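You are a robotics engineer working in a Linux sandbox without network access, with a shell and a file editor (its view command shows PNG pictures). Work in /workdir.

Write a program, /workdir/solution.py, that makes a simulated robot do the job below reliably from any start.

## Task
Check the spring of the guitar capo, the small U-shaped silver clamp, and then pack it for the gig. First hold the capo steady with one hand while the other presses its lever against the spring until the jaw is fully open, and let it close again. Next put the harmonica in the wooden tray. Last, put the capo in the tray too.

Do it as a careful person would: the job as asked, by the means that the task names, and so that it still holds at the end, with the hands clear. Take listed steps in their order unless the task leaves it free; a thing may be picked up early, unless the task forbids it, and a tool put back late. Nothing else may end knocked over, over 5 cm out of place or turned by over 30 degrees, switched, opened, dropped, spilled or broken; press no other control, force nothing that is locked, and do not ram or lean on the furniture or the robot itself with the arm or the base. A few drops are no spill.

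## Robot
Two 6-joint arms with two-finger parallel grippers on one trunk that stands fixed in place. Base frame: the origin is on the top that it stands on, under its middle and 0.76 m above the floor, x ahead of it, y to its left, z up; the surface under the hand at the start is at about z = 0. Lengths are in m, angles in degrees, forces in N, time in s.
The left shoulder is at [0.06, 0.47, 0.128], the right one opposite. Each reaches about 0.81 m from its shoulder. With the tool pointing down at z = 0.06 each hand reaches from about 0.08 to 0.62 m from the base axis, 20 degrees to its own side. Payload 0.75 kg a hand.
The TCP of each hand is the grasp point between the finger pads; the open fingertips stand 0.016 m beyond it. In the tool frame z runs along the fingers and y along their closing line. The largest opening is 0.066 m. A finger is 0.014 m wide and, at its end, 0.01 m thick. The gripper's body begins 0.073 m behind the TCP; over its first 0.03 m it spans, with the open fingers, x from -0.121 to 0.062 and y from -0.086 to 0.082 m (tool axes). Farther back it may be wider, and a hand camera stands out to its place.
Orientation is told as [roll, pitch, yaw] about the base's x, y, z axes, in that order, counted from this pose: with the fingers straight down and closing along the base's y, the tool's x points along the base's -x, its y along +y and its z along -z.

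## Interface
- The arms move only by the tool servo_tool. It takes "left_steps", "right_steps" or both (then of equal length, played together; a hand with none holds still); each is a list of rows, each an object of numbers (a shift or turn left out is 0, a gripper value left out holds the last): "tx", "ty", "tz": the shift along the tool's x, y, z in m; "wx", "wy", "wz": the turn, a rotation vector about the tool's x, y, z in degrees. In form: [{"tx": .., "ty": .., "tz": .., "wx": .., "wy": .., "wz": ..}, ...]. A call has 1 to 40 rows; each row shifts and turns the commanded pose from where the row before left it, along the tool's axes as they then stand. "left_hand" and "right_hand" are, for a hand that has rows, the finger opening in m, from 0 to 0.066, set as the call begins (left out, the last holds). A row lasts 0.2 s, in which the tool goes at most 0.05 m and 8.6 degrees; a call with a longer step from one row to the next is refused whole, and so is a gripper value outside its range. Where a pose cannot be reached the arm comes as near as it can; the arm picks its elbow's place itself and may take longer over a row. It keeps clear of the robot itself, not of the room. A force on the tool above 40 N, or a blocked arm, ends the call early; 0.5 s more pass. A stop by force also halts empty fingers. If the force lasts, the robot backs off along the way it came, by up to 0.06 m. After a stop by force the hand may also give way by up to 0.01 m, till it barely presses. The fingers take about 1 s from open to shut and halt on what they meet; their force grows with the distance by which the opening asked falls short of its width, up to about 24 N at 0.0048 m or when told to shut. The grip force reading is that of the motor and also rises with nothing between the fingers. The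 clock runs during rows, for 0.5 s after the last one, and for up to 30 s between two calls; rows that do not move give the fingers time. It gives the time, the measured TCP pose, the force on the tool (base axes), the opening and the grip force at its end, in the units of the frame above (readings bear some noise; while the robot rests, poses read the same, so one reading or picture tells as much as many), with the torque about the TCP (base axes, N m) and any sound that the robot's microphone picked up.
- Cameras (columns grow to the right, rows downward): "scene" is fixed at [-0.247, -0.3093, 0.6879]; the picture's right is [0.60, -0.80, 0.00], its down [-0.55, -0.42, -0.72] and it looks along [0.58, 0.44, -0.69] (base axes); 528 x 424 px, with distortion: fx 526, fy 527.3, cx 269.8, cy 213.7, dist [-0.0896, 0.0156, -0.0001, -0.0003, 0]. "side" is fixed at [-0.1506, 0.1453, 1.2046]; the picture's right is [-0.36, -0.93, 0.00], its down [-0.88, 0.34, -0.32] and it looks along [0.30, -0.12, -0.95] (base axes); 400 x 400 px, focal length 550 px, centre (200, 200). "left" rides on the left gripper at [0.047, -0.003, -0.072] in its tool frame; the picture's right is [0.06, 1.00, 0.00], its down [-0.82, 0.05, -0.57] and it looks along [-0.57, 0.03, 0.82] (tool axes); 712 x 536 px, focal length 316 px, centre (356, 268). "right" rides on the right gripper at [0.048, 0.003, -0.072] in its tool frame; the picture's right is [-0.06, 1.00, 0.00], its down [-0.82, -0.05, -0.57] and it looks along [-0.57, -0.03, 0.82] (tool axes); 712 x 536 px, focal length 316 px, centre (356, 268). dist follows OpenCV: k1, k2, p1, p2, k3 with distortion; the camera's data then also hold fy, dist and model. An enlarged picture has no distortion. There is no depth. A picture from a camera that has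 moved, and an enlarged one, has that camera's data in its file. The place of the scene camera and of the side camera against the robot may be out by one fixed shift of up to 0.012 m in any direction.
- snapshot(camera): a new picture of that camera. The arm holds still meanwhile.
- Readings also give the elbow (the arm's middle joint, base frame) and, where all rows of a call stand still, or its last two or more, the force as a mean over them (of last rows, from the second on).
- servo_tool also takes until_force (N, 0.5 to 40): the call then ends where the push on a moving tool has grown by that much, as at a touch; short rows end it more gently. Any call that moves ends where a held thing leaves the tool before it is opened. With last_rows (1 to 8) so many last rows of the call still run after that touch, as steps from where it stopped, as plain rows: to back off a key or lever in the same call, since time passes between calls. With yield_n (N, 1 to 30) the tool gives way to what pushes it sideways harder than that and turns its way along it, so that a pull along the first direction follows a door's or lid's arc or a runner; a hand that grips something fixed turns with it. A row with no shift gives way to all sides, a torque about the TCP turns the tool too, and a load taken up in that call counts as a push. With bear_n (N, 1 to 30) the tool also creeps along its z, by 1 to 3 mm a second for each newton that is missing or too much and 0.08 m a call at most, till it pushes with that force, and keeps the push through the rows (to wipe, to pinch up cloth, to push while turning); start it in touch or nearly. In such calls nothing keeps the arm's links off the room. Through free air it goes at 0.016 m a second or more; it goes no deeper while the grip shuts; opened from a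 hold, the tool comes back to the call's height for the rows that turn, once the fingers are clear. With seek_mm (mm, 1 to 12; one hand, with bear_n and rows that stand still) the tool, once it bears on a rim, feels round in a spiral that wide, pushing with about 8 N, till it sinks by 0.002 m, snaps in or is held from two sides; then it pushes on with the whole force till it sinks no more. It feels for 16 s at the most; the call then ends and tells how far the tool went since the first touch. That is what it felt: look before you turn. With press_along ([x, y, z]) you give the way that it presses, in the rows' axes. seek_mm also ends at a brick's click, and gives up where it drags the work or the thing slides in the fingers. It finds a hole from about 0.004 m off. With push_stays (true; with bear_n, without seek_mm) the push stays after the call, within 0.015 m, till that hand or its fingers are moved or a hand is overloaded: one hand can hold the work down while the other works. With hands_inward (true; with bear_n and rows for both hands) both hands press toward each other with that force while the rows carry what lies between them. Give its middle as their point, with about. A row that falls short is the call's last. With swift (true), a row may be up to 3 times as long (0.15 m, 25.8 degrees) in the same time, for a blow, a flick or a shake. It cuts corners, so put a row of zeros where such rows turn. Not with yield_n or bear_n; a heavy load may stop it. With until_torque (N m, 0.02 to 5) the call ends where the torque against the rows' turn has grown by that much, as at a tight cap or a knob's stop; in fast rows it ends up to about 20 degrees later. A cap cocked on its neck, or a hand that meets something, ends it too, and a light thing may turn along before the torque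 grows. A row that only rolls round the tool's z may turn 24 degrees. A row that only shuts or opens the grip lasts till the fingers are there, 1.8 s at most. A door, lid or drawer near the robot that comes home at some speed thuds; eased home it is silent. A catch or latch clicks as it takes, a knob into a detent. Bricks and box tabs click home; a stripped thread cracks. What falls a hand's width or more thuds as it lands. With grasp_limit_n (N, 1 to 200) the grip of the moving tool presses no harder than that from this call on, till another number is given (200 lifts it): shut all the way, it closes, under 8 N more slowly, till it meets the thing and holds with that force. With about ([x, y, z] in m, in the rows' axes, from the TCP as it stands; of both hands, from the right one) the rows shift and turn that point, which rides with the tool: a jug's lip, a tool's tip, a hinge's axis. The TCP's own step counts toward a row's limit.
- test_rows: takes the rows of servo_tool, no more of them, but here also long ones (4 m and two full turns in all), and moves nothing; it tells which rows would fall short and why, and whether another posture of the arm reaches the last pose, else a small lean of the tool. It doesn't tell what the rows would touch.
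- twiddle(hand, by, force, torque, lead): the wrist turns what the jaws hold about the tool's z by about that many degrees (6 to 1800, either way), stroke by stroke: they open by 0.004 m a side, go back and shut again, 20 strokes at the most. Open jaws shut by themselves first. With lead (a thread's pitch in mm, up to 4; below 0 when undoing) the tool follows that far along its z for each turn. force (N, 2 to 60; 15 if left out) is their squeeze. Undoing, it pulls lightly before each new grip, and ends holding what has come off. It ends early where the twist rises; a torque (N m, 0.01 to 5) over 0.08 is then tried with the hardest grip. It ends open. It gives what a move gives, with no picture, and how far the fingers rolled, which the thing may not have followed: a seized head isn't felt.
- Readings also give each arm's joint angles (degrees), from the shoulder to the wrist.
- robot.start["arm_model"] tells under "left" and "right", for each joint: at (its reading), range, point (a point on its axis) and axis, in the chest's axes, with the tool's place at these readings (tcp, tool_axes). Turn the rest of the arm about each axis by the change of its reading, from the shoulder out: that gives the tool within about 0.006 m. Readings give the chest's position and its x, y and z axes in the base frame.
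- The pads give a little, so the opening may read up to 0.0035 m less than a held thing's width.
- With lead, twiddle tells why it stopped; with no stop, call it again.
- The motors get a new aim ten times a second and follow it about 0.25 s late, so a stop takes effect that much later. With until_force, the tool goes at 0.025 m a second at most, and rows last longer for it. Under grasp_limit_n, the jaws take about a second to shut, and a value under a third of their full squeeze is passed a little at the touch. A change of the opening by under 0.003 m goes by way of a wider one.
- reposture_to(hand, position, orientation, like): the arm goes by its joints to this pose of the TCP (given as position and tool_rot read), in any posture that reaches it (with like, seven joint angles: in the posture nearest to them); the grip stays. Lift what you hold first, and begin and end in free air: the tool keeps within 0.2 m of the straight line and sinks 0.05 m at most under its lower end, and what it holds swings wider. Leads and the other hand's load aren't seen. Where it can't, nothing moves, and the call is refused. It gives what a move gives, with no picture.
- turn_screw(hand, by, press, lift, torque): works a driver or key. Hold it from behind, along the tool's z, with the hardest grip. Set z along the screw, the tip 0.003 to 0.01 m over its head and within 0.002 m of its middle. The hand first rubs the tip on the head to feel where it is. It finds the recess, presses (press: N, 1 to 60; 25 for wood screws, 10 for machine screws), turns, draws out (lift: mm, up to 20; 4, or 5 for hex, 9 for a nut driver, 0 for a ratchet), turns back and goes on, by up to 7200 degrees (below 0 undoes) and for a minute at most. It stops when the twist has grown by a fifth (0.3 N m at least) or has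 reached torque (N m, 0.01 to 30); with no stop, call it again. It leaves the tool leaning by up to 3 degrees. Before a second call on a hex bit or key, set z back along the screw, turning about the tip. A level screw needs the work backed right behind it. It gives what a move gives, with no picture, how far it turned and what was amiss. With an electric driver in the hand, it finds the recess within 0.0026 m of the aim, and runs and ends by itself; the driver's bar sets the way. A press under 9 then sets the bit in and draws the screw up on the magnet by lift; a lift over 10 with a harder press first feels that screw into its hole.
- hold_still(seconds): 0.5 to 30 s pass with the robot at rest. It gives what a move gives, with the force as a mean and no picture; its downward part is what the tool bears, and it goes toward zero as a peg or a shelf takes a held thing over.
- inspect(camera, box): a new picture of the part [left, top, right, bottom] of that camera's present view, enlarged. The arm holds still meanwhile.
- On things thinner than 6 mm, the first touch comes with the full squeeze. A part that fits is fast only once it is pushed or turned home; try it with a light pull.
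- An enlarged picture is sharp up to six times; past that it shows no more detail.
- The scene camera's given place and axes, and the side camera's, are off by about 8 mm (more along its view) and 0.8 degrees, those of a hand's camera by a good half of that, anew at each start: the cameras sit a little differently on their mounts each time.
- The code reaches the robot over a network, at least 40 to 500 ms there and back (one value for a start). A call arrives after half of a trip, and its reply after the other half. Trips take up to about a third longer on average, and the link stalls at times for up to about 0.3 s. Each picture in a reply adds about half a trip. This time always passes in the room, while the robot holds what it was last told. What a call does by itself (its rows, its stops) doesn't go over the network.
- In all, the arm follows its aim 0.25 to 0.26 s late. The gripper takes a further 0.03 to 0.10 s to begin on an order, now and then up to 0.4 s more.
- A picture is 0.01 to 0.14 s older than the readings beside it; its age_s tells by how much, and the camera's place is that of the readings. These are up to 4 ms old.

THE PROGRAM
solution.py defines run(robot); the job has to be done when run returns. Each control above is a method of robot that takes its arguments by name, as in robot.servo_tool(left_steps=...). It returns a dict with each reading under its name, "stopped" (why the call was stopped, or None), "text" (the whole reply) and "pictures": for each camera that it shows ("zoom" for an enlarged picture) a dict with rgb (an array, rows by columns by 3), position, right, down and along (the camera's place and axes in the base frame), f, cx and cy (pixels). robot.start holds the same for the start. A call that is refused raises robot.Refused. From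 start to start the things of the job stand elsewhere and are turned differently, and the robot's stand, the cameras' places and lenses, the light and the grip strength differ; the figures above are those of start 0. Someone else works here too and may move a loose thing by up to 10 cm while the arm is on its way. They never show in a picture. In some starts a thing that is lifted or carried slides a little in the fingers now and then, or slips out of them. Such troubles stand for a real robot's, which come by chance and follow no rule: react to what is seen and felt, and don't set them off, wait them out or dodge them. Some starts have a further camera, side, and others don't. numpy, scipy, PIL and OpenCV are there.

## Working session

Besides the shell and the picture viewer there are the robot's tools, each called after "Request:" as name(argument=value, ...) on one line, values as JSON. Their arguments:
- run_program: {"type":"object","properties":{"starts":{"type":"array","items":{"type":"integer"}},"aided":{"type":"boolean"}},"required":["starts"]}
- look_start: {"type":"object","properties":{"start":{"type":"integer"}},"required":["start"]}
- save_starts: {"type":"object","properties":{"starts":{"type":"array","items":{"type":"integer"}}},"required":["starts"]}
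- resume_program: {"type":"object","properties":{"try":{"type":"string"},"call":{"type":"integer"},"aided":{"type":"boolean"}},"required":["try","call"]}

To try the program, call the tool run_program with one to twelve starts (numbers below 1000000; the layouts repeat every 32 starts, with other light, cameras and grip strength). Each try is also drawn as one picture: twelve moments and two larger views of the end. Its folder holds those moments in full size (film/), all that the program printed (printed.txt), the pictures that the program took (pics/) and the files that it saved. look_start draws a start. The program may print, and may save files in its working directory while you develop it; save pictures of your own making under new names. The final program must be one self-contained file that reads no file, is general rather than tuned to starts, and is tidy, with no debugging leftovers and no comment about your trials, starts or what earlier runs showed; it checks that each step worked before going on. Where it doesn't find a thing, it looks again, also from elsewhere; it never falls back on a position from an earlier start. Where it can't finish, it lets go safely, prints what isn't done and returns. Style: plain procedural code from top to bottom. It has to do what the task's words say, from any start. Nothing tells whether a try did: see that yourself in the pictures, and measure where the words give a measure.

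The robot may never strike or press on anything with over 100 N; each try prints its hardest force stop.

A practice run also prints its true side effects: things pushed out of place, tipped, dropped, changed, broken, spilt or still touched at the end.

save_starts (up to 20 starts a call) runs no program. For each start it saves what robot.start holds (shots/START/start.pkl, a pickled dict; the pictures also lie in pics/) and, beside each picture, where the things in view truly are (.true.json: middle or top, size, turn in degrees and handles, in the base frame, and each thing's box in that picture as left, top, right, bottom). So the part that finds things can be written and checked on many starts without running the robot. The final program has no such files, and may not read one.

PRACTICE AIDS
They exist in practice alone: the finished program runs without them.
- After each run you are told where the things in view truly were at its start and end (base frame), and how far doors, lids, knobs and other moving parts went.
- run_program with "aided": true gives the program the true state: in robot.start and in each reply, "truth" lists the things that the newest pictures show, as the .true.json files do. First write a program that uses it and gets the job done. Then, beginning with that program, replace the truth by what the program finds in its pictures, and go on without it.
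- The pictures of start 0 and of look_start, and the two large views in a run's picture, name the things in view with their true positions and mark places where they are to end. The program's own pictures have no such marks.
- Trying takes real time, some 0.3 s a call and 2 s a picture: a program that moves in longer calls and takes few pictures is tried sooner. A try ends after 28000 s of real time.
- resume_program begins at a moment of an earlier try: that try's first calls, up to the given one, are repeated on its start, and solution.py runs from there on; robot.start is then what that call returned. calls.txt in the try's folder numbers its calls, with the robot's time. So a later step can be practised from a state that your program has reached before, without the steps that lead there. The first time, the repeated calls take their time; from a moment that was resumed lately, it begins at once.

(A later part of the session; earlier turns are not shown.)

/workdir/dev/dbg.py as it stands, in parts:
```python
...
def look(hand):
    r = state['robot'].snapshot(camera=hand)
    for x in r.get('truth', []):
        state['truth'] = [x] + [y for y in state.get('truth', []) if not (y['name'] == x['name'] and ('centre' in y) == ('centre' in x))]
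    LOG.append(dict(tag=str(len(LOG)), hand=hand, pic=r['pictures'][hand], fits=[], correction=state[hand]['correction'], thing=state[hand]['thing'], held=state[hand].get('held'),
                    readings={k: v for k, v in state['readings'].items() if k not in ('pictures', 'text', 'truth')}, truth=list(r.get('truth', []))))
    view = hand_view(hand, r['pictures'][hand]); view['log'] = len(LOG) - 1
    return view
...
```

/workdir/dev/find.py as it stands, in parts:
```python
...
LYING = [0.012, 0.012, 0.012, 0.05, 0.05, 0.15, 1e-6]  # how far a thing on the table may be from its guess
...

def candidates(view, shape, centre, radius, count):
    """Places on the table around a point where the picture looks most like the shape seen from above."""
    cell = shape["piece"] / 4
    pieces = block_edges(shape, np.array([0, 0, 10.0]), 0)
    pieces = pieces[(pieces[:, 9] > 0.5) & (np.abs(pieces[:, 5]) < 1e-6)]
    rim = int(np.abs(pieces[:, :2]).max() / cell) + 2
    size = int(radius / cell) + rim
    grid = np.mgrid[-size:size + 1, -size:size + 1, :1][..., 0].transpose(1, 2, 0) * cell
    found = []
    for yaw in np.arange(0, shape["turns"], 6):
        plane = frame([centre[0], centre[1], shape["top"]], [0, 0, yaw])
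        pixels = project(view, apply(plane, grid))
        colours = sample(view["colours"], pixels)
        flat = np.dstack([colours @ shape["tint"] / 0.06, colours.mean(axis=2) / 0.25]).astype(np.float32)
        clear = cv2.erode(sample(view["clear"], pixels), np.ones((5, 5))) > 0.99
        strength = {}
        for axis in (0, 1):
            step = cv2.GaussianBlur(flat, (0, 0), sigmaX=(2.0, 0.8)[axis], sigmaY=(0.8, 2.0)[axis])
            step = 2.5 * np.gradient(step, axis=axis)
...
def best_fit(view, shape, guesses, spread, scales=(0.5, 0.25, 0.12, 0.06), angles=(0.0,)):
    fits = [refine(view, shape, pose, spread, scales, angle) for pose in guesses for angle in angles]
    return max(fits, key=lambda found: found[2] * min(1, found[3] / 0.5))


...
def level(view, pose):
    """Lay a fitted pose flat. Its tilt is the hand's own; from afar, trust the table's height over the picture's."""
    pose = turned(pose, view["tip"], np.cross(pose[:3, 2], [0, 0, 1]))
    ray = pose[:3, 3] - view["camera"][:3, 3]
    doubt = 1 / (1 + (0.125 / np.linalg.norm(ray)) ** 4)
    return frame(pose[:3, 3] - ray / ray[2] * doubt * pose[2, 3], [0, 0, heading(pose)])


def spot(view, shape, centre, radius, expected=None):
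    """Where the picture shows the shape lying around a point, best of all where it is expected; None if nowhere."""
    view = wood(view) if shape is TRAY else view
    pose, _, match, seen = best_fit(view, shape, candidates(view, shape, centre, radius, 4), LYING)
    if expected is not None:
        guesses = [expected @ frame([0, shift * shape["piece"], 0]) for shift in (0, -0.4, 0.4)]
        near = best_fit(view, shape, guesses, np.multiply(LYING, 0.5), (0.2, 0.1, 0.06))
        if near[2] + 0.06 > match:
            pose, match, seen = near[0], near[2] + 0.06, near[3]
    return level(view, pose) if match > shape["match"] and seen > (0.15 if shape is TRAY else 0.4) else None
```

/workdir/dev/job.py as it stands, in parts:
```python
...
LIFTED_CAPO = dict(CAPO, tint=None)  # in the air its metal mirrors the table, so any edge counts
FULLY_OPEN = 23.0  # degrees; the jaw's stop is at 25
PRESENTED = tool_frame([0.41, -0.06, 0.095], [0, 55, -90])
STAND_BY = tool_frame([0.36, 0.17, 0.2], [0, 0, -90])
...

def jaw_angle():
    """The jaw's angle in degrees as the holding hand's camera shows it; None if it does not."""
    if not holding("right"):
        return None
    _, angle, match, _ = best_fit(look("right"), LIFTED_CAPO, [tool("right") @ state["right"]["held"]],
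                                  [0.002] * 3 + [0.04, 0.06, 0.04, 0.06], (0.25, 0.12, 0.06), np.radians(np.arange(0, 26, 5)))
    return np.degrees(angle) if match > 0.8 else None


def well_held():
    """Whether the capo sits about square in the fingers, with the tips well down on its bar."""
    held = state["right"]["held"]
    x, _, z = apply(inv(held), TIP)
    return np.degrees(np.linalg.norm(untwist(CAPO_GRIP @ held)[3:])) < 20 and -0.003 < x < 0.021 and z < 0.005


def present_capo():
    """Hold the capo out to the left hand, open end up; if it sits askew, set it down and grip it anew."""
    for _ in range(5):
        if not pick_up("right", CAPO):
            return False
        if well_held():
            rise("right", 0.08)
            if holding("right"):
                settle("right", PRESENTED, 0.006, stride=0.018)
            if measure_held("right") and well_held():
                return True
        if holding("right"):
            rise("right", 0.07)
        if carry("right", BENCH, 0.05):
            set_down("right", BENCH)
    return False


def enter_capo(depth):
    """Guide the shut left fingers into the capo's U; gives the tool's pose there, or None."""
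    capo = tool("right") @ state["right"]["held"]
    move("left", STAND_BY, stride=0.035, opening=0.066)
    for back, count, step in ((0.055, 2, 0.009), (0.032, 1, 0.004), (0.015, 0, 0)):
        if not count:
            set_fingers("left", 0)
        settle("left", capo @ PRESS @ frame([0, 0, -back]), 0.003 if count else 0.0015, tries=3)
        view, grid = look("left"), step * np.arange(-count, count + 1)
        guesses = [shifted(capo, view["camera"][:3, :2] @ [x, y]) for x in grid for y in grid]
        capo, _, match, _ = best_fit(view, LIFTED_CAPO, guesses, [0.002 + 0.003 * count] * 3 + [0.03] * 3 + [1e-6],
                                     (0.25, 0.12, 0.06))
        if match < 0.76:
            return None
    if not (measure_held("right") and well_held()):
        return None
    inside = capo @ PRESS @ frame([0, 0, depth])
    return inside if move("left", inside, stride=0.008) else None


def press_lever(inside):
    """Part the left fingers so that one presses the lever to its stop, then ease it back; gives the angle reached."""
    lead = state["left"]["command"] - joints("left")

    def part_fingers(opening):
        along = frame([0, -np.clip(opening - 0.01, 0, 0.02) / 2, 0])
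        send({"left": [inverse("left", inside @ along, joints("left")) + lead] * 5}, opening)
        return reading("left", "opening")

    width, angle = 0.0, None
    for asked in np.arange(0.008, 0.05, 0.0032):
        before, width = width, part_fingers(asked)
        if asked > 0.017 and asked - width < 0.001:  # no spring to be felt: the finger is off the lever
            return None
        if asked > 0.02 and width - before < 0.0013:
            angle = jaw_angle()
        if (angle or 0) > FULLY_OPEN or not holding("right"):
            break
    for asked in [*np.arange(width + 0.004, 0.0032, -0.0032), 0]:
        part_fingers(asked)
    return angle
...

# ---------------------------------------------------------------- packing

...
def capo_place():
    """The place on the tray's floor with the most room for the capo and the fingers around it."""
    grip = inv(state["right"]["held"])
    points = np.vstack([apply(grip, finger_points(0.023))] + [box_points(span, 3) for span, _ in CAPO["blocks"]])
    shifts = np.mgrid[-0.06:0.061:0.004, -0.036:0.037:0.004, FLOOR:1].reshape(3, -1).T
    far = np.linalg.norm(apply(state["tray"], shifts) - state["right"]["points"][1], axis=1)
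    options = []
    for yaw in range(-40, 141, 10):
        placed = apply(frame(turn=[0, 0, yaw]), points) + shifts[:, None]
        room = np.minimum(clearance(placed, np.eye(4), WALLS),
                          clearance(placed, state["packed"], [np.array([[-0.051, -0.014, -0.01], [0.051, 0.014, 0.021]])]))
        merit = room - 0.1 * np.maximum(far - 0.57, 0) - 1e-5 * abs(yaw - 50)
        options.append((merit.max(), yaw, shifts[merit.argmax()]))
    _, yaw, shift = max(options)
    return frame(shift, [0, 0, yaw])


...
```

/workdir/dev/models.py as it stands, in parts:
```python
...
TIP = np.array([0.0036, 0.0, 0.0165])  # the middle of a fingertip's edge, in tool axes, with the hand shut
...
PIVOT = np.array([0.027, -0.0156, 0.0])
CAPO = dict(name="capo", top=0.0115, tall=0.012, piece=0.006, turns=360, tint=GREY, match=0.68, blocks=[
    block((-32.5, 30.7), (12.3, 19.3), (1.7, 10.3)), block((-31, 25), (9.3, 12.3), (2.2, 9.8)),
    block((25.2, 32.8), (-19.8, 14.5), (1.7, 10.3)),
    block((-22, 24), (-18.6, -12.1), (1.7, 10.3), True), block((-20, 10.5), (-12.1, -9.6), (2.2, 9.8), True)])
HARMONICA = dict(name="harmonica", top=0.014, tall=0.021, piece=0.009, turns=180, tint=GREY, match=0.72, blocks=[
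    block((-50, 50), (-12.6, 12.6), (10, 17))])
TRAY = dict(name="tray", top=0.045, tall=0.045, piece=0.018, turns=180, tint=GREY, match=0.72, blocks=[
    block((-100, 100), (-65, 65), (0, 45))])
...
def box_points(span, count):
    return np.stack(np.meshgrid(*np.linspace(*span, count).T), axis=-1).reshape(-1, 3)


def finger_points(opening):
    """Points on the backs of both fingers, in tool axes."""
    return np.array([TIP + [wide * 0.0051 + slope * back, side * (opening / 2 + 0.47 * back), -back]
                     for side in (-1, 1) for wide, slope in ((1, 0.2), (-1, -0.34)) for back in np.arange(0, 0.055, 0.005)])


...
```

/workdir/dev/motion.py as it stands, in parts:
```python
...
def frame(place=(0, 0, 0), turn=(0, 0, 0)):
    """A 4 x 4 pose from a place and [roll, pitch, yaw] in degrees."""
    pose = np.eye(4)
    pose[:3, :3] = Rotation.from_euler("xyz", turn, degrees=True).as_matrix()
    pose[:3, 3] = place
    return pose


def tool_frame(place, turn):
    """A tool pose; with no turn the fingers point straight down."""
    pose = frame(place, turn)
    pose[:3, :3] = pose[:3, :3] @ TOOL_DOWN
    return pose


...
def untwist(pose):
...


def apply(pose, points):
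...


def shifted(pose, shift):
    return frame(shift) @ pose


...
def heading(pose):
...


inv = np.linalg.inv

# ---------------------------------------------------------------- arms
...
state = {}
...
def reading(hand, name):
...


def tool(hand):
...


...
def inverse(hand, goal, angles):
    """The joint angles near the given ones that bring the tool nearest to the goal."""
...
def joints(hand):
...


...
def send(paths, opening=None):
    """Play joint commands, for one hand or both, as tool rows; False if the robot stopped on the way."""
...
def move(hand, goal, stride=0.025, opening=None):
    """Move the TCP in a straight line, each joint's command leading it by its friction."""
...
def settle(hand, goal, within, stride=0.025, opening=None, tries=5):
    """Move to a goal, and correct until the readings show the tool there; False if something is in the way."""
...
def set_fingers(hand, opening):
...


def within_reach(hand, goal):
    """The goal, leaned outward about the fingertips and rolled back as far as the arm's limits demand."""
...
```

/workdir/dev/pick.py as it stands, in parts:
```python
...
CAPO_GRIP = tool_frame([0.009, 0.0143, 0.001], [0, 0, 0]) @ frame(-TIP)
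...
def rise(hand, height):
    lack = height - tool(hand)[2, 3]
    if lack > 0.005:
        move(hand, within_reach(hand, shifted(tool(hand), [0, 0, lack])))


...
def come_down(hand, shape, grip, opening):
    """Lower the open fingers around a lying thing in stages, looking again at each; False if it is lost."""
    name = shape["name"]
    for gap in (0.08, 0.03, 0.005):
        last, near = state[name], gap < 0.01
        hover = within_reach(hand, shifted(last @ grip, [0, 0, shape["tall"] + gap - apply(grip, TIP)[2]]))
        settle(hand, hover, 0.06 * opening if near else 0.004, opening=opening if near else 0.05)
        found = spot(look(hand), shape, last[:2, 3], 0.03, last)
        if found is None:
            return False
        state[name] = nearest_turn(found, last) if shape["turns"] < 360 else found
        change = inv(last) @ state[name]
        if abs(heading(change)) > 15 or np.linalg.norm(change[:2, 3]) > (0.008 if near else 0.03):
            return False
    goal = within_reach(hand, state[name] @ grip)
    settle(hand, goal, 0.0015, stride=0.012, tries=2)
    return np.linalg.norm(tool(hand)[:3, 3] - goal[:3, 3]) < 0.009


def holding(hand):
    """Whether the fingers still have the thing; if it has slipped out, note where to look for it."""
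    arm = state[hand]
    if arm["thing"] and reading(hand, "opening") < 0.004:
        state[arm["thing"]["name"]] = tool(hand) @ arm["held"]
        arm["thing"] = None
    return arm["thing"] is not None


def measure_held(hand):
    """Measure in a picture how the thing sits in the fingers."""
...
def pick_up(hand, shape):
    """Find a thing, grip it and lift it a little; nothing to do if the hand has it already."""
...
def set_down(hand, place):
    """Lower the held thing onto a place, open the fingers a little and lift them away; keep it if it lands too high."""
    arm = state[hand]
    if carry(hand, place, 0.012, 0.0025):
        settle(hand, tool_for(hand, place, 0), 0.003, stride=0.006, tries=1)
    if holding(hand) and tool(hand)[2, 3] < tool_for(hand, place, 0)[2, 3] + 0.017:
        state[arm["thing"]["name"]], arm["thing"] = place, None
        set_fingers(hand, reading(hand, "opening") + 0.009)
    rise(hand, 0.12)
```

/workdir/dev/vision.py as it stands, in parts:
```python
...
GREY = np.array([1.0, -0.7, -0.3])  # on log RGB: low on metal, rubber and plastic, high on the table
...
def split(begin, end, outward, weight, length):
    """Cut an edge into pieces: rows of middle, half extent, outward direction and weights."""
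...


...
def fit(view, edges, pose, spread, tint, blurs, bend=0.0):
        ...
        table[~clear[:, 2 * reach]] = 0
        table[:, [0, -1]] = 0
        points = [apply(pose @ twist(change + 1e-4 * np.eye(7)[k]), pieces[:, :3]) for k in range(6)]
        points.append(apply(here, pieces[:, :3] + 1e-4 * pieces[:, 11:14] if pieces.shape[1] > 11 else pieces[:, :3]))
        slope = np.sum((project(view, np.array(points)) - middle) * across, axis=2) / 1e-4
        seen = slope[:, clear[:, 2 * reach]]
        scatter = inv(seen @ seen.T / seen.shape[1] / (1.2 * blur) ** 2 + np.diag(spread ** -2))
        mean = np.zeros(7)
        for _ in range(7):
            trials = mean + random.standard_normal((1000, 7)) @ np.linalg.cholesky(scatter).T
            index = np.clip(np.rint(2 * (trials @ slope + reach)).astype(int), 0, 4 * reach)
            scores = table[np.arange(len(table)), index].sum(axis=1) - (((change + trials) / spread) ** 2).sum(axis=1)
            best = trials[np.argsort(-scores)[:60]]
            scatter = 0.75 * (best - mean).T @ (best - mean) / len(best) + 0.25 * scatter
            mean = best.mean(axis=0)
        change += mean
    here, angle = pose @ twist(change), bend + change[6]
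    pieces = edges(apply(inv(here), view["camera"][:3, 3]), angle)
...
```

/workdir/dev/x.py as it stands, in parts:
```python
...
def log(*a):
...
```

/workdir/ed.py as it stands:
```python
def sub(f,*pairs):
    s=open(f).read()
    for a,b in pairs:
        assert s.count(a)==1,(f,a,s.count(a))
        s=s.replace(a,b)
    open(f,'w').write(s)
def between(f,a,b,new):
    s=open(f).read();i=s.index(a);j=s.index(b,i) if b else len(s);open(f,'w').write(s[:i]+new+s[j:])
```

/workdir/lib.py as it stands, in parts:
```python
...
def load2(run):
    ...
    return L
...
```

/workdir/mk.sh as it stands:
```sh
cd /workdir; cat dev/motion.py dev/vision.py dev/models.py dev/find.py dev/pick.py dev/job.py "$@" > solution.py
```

```bash
cd /workdir && cat > t30.py <<'E'
import sys,glob,re
import numpy as np
exec(open('lib.py').read())
for d in sorted(glob.glob('runs/01[6-9]_*'))+sorted(glob.glob('runs/02*_*')):
    if not os.path.exists(d+'/log.txt'): continue
    T=open(d+'/log.txt').read().split('\n')
    for i,l in enumerate(T):
        if '< come_down True' in l:
            j=i
            while '> come_down' not in T[j]: j-=1
            name=T[j].split()[4]
            fits=[x for x in T[j:i] if 'FIT' in x]
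            mv=[x for x in T[j:i] if ' move ' in x][-1]
            g=np.array(re.findall(r'[-\d.]+',mv.split('[',1)[1])[:6],float);tcp=g[:3]+g[3:]
            k=i
            while k<len(T)-1 and '< measure_held' not in T[k] and '> search' not in T[k]: k+=1
            if 'held (' not in T[k]: continue
            h=np.array(re.findall(r'[-\d.]+',T[k].split('held (')[1]),float)
            F=[np.array(re.findall(r'[-\d.]+',x.split('(')[1])[:9],float) for x in fits]
            last=max(F[-2:],key=lambda f:f[7]) if len(F)>3 else F[-1]
            rel=apply(inv(frame(last[:3],[0,0,last[5]])),tcp)
            print(d[5:],name[:4],'fit z',[round(f[2]) for f in F],'raw pred',rel.round(1),'held',h[:3],h[4],'dz %.1f'%(h[2]-rel[2]),'tcp z %.1f'%tcp[2], T[i+1].split()[-2])
E
python t30.py
```

```text
016_start0 capo fit z [-2, -1, -1] raw pred [10.9 14.  19.6] held [14.  14.7 17.7] -4.0 dz -1.9 tcp z 18.3 0.0092
016_start0 harm fit z [-7, -3, -3] raw pred [-3.4  0.5 25.8] held [-3.   0.7 23.6] 1.8 dz -2.2 tcp z 22.4 0.0274
016_start2 capo fit z [-3, -3, -3] raw pred [12.4 14.7 22.2] held [11.8 14.5 22.1] 3.4 dz -0.1 tcp z 19.0 0.009
016_start2 harm fit z [-3, 0, 0] raw pred [-4.6  0.4 23.2] held [-5.   1.6 23.6] -16.9 dz 0.4 tcp z 23.6 0.0272
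017_start13 capo fit z [-2, -3, -3] raw pred [11.4 13.8 19. ] held [11.2 13.4 17.6] -0.4 dz -1.4 tcp z 16.0 0.0088
017_start13 capo fit z [-2, -2, -3] raw pred [10.4 13.3 18.3] held [13.2 13.5 16.7] -7.5 dz -1.6 tcp z 15.7 0.009
017_start13 harm fit z [-7, -2, 1] raw pred [-4.7 -0.3 23.5] held [ 0.1 -0.8 24.7] 2.5 dz 1.2 tcp z 24.7 0.0272
017_start18 capo fit z [1, -1, -1] raw pred [13.3 15.  18.9] held [12.5 13.7 21.8] 0.4 dz 2.9 tcp z 17.8 0.0089
017_start18 capo fit z [0, -1, -1] raw pred [13.7 13.6 18.8] held [12.6 13.8 18.3] -0.2 dz -0.5 tcp z 18.1 0.0088
017_start2 capo fit z [-5, -4, -4] raw pred [13.2 14.9 18.6] held [12.6 14.4 19.1] 1.7 dz 0.5 tcp z 15.1 0.0084
017_start2 harm fit z [7, 0, 1] raw pred [-3.7 -0.3 23.2] held [ 1.   1.7 23.7] 1.4 dz 0.5 tcp z 24.0 0.0273
017_start23 capo fit z [1, 0, 0] raw pred [10.3 17.3 21.8] held [12.3 14.1 21.1] 1.6 dz -0.7 tcp z 22.0 0.009
017_start23 harm fit z [-2, -1, 0] raw pred [-1.8 -1.3 23.7] held [-2.9  1.4 22.5] -0.9 dz -1.2 tcp z 23.2 0.0273
018_start13 capo fit z [-5, -6, -3, -3, -3, -3] raw pred [12.5 12.9 18.3] held [13.5 13.4 17.5] -0.8 dz -0.8 tcp z 15.2 0.0086
018_start13 harm fit z [-6, -4, 3, 3, 1, 3] raw pred [-3.8 -0.6 23.4] held [-1.5 -0.9 23.5] 1.3 dz 0.1 tcp z 26.6 0.0271
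018_start18 capo fit z [0, 0, -1, -1, -1, -1] raw pred [11.1 14.7 18.5] held [10.7 13.7 18.3] 1.1 dz -0.2 tcp z 17.5 0.0086
018_start18 harm fit z [-2, -1, -4, 0, 0, 1] raw pred [ 9.7 -5.2 26.3] held [-9.4 -0.9 26.1] -1.2 dz -0.2 tcp z 26.5 0.0294
018_start18 harm fit z [-3, -2, -2, -1, -1, -1] raw pred [ 3.4  0.1 25. ] held [-4.3  1.1 23.6] 0.4 dz -1.4 tcp z 24.2 0.0273
018_start23 capo fit z [0, 0, -1, -1, -2, -2] raw pred [12.5 14.5 17.6] held [12.9 13.9 18.3] -2.7 dz 0.7 tcp z 15.7 0.009
018_start23 harm fit z [6, 5, 2, 1, 2, 2] raw pred [-4.4 -0.4 23.4] held [-3.2  1.9 23.7] -0.4 dz 0.3 tcp z 25.7 0.027
018_start5 capo fit z [-1, -2, -3, -3, -3, -2] raw pred [11.9 14.6 18.3] held [11.2 13.8 19.3] -1.3 dz 1.0 tcp z 16.0 0.0088
018_start5 harm fit z [-2, 0, 0, 0, -1, 0] raw pred [ 3.4  0.2 24.9] held [ 5.3  1.4 25.2] -1.6 dz 0.3 tcp z 23.6 0.0273
018_start6 capo fit z [-18, -18, -13, -12, -11, -10] raw pred [10.5 14.7 23.4] held [16.7 13.8 22.8] -7.2 dz -0.6 tcp z 12.2 0.0093
018_start6 capo fit z [-23, 5, -19, -11, -9, -9] raw pred [11.9 14.1 20.2] held [16.1 14.3 22.1] -10.5 dz 1.9 tcp z 11.3 0.0098
018_start6 capo fit z [-20, -19, -10, -9, -10, -9] raw pred [11.  15.4 21.3] held [17.2 13.4 20.2] -12.2 dz -1.1 tcp z 11.2 0.0098
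018_start6 capo fit z [-23, 2, -11, -10, -10, -10] raw pred [ 9.7 15.2 22.5] held [11.7 14.3 17.8] 2.1 dz -4.7 tcp z 12.1 0.0098
018_start6 capo fit z [-25, -23, -12, -11, -11, -11] raw pred [11.5 16.9 22.6] held [16.2 14.  23.4] -5.7 dz 0.8 tcp z 11.8 0.0099
018_start6 capo fit z [-16, -14, -12, -11, -12, -11] raw pred [ 9.5 12.8 22.1] held [14.8 14.3 23.4] -3.1 dz 1.3 tcp z 10.1 0.0099
018_start8 capo fit z [-5, -5, -3, -3, -3, -3] raw pred [13.7 13.8 19.6] held [15.2 14.8 17.9] -2.7 dz -1.7 tcp z 16.7 0.0091
018_start8 capo fit z [-1, -2, -2, -2, -2, -2] raw pred [12.6 14.6 19.2] held [13.5 14.3 18.8] -4.8 dz -0.4 tcp z 17.3 0.009
019_start8 capo fit z [-5, -5, -3, -3, -3, -3] raw pred [11.9 14.9 20. ] held [13.2 14.4 19.6] -2.0 dz -0.4 tcp z 16.8 0.0091
```

```bash
cd /workdir && cat > e1.py <<'E'
from ed import *
sub('dev/motion.py',('''inv = np.linalg.inv
''','''def mirror(pose):
    """A thing that lies on its other face has a mirrored pose; this mirrors such a pose back."""
    return np.diag([1, np.sign(np.linalg.det(pose)), 1, 1])


inv = np.linalg.inv
'''))
sub('dev/models.py',('turns=360, tint=GREY','turns=360, faces=(1, -1), tint=GREY'),('piece=0.009, turns=180, tint','piece=0.009, turns=180, faces=(1,), tint'),('piece=0.018, turns=180, tint','piece=0.018, turns=180, faces=(1,), tint'))
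sub('dev/find.py',('def candidates(view, shape, centre, radius, count):','def candidates(view, shape, face, centre, radius, count=4):'),
('plane = frame([centre[0], centre[1], shape["top"]], [0, 0, yaw])','plane = frame([centre[0], centre[1], shape["top"]], [0, 0, yaw]) @ np.diag([1, face, 1, 1])'),
('''    doubt = 1 / (1 + (0.125 / np.linalg.norm(ray)) ** 4)
    return frame(pose[:3, 3] - ray / ray[2] * doubt * pose[2, 3], [0, 0, heading(pose)])''',
'''    doubt = np.interp(np.linalg.norm(ray), [0.13, 0.25], [0, 1])
    return frame(pose[:3, 3] - ray / ray[2] * doubt * pose[2, 3], [0, 0, heading(pose)]) @ mirror(pose)'''),
('''    pose, _, match, seen = best_fit(view, shape, candidates(view, shape, centre, radius, 4), LYING)
''','''    guesses = [pose for face in shape["faces"] for pose in candidates(view, shape, face, centre, radius)]
    pose, _, match, seen = best_fit(view, shape, guesses, LYING)
'''))
E
python e1.py && cat > t31.py <<'E'
import sys
exec(open('lib.py').read())
for run in sys.argv[1:]:
    L=load2('runs/'+run);out=[]
    for i,l in enumerate(L):
        if l['hand']!='right' or l['thing'] or not l['fits'] or l['fits'][0][0]['name']!='capo': continue
        if len(out)>=9: break
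        p=max(l['fits'],key=lambda f:f[3][2])[3][0]
        t0=time.time()
        m=[best_fit(l['view'],CAPO,candidates(l['view'],CAPO,f,p[:2,3],0.04),LYING)[2] for f in (1,-1)]
        out.append('%d:h%.0f %.2f/%.2f'%(i,l['readings']['right_position'][2]*1e3,*m))
    print(run,' | '.join(out),flush=True)
E
(python t31.py 018_start13 018_start18 018_start23 016_start0 017_start2 > /tmp/a.txt &  python t31.py 018_start5 018_start6 018_start8 017_start13 > /tmp/b.txt; wait; cat /tmp/a.txt /tmp/b.txt)
```

```text
018_start13 0:h231 0.98/0.79 | 1:h106 0.93/0.75 | 2:h54 0.95/0.76 | 3:h32 0.96/0.82
018_start18 0:h230 0.97/0.79 | 1:h107 0.91/0.78 | 2:h59 0.28/0.20 | 3:h228 0.94/0.78 | 4:h109 0.92/0.79 | 5:h56 0.89/0.75 | 6:h34 0.90/0.71
018_start23 0:h230 0.99/0.86 | 1:h107 0.99/0.79 | 2:h59 0.98/0.81 | 3:h32 0.97/0.75
016_start0 0:h226 0.94/0.78 | 1:h114 0.91/0.77 | 2:h58 0.85/0.77 | 3:h34 0.83/0.76
017_start2 0:h230 0.59/0.56 | 1:h230 0.97/0.82 | 2:h108 0.97/0.78 | 3:h58 0.94/0.71 | 4:h32 0.94/0.69
018_start5 0:h230 0.85/0.72 | 1:h107 0.95/0.79 | 2:h59 0.94/0.71 | 3:h32 0.91/0.64
018_start6 0:h231 0.98/0.86 | 1:h107 0.83/0.72 | 2:h56 0.90/0.73 | 3:h30 0.89/0.76 | 5:h232 0.97/0.85 | 6:h111 0.85/0.73 | 7:h55 0.82/0.69 | 8:h28 0.87/0.76 | 10:h227 0.96/0.83
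018_start8 0:h230 0.99/0.80 | 1:h109 0.96/0.79 | 2:h58 0.91/0.80 | 3:h32 0.91/0.85 | 24:h234 0.98/0.87 | 25:h109 0.94/0.76 | 26:h60 0.94/0.80 | 27:h32 0.89/0.71
017_start13 0:h231 0.97/0.78 | 1:h106 0.92/0.75 | 2:h58 0.94/0.76 | 3:h32 0.98/0.76 | 12:h234 0.95/0.88 | 13:h109 0.85/0.74 | 14:h60 0.89/0.76 | 15:h32 0.91/0.68
```

```bash
cd /workdir && cat > e2.py <<'E'
from ed import *
sub('dev/motion.py',('''def mirror(pose):
    """A thing that lies on its other face has a mirrored pose; this mirrors such a pose back."""
    return np.diag([1, np.sign(np.linalg.det(pose)), 1, 1])
''','''def mirror(pose):
    """The capo on its other face has a mirrored pose; this is that pose's mirroring of y, or no change."""
    return np.diag([1, np.sign(np.linalg.det(pose)), 1, 1])


def upright(pose):
    """A pose without its mirroring, as a hand can take it: the fingers are alike on both sides."""
    return pose @ mirror(pose)
'''))
sub('dev/pick.py',('''    lack = height - tool(hand)[2, 3]
    if lack > 0.005:
        move(hand, within_reach(hand, shifted(tool(hand), [0, 0, lack])))
''','''    for _ in range(2):
        lack = height - tool(hand)[2, 3]
        if lack < 0.005 or move(hand, within_reach(hand, shifted(tool(hand), [0, 0, lack]))):
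            return
'''),
('shifted(last @ grip, [0, 0, shape','shifted(upright(last @ grip), [0, 0, shape'),
('''        change = inv(last) @ state[name]
        if abs(heading(change)) > 15 or np.linalg.norm(change[:2, 3]) > (0.008 if near else 0.03):
            return False
    goal = within_reach(hand, state[name] @ grip)
''','''        change = inv(upright(last @ grip)) @ upright(state[name] @ grip)
        if abs(heading(change)) > 15 or np.linalg.norm(change[:3, 3]) > (0.01 if near else 0.035):
            return False
    goal = within_reach(hand, upright(state[name] @ grip))
'''),
('''    arm = state[hand]
    goal = place @ inv(arm["held"])
''','''    arm = state[hand]
    goal = place @ mirror(arm["held"]) @ inv(arm["held"])
'''),
('''state[arm["thing"]["name"]], arm["thing"] = place, None''','''state[arm["thing"]["name"]], arm["thing"] = place @ mirror(arm["held"]), None'''))
between('dev/job.py','PRESENTED = ','def jaw_angle','''PRESENTED = tool_frame([0.41, -0.06, 0.13], [0, 72, -90])
STAND_BY = tool_frame([0.36, 0.17, 0.2], [0, 0, -90])
PRESS = frame([-0.0145, -0.0005, 0.008], [0, 30, 4]) @ frame(-TIP)  # the left fingertips just inside the U


''')
sub('dev/job.py',('''    return np.degrees(np.linalg.norm(untwist(CAPO_GRIP @ held)[3:])) < 20 and''','''    return np.degrees(np.linalg.norm(untwist(CAPO_GRIP @ mirror(held) @ held)[3:])) < 20 and'''),
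('''    for _ in range(5):
        if not pick_up("right", CAPO):''','''    for _ in range(7):
        if not pick_up("right", CAPO):'''),
('''    points = np.vstack([apply(grip, finger_points(0.023))] + [box_points(span, 3) for span, _ in CAPO["blocks"]])
''','''    points = np.vstack([apply(grip, finger_points(0.023))] + [box_points(span, 3) for span, _ in CAPO["blocks"]])
    points = apply(mirror(grip), points)
'''))
between('dev/job.py','def enter_capo','# ---------------------------------------------------------------- packing','''def enter_capo(depth):
    """Guide the shut left fingers into the capo's U; gives the tool's pose there, or None."""
    capo = tool("right") @ state["right"]["held"]
    move("left", STAND_BY, stride=0.035, opening=0.066)
    for back, count, step in ((0.06, 2, 0.009), (0.033, 1, 0.004), (0.016, 0, 0)):
        if not settle("left", upright(capo @ PRESS) @ frame([0, 0, -back]), 0.003 if count else 0.0015, tries=3):
            return None
        view, grid = look("left"), step * np.arange(-count, count + 1)
        guesses = [shifted(capo, view["camera"][:3, :2] @ [x, y]) for x in grid for y in grid]
        guesses += [shifted(capo, 2 * z * view["camera"][:3, 2]) for z in grid]
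        capo, _, match, _ = best_fit(view, LIFTED_CAPO, guesses, [0.002 + 0.003 * count] * 3 + [0.03] * 3 + [1e-6],
                                     (0.25, 0.12, 0.06))
        if match < 0.8 or (reading("left", "opening") > 0.003 and set_fingers("left", 0) > 0.003):
            return None
    if not (measure_held("right") and well_held()):
        return None
    inside = capo @ PRESS @ frame([0, 0, depth])
    return inside if settle("left", upright(inside), 0.002, stride=0.008, tries=2) else None


def press_lever(inside):
    """Part the left fingers so that one presses the lever to its stop, then ease it back; gives the angle reached."""
    lead = state["left"]["command"] - joints("left")

    def part_fingers(opening):
        along = frame([0, -np.clip(opening - 0.01, 0, 0.02) / 2, 0])
        send({"left": [inverse("left", upright(inside @ along), joints("left")) + lead] * 5}, opening)
        return reading("left", "opening")

    width, angle = 0.0, None
    for asked in [0.008, 0.014, *np.arange(0.02, 0.048, 0.0033)]:
        before, width = width, part_fingers(asked)
        if asked > 0.017 and asked - width < 0.001:  # no spring to be felt: the finger is off the lever
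            return None
        if asked > 0.021 and width - before < 0.0017:
            angle = jaw_angle()
        if (angle or 0) > FULLY_OPEN or not holding("right"):
            break
    for asked in np.linspace(width, 0, 5):
        part_fingers(asked)
    return angle


def check_spring():
    for depth in (0, 0.002, 0, 0.004, 0.002, -0.002):
        if not present_capo():
            return False
        inside = enter_capo(depth)
        opened = None if inside is None else press_lever(inside)
        along_bar = (tool("right") @ state["right"]["held"])[:3, 0]  # a pull this way cannot tip the capo
        move("left", shifted(tool("left"), -0.025 * along_bar), stride=0.005)
        move("left", tool("left") @ frame([0, 0, -0.05]))
        closed = jaw_angle()
        move("left", STAND_BY, stride=0.035)
        if opened is not None and opened > FULLY_OPEN and (closed is None or closed < 5):
            return True
    return False


''')
E
python e2.py && sh mk.sh dev/dbg.py && python -c "import solution"
```

```text
(no output)
```

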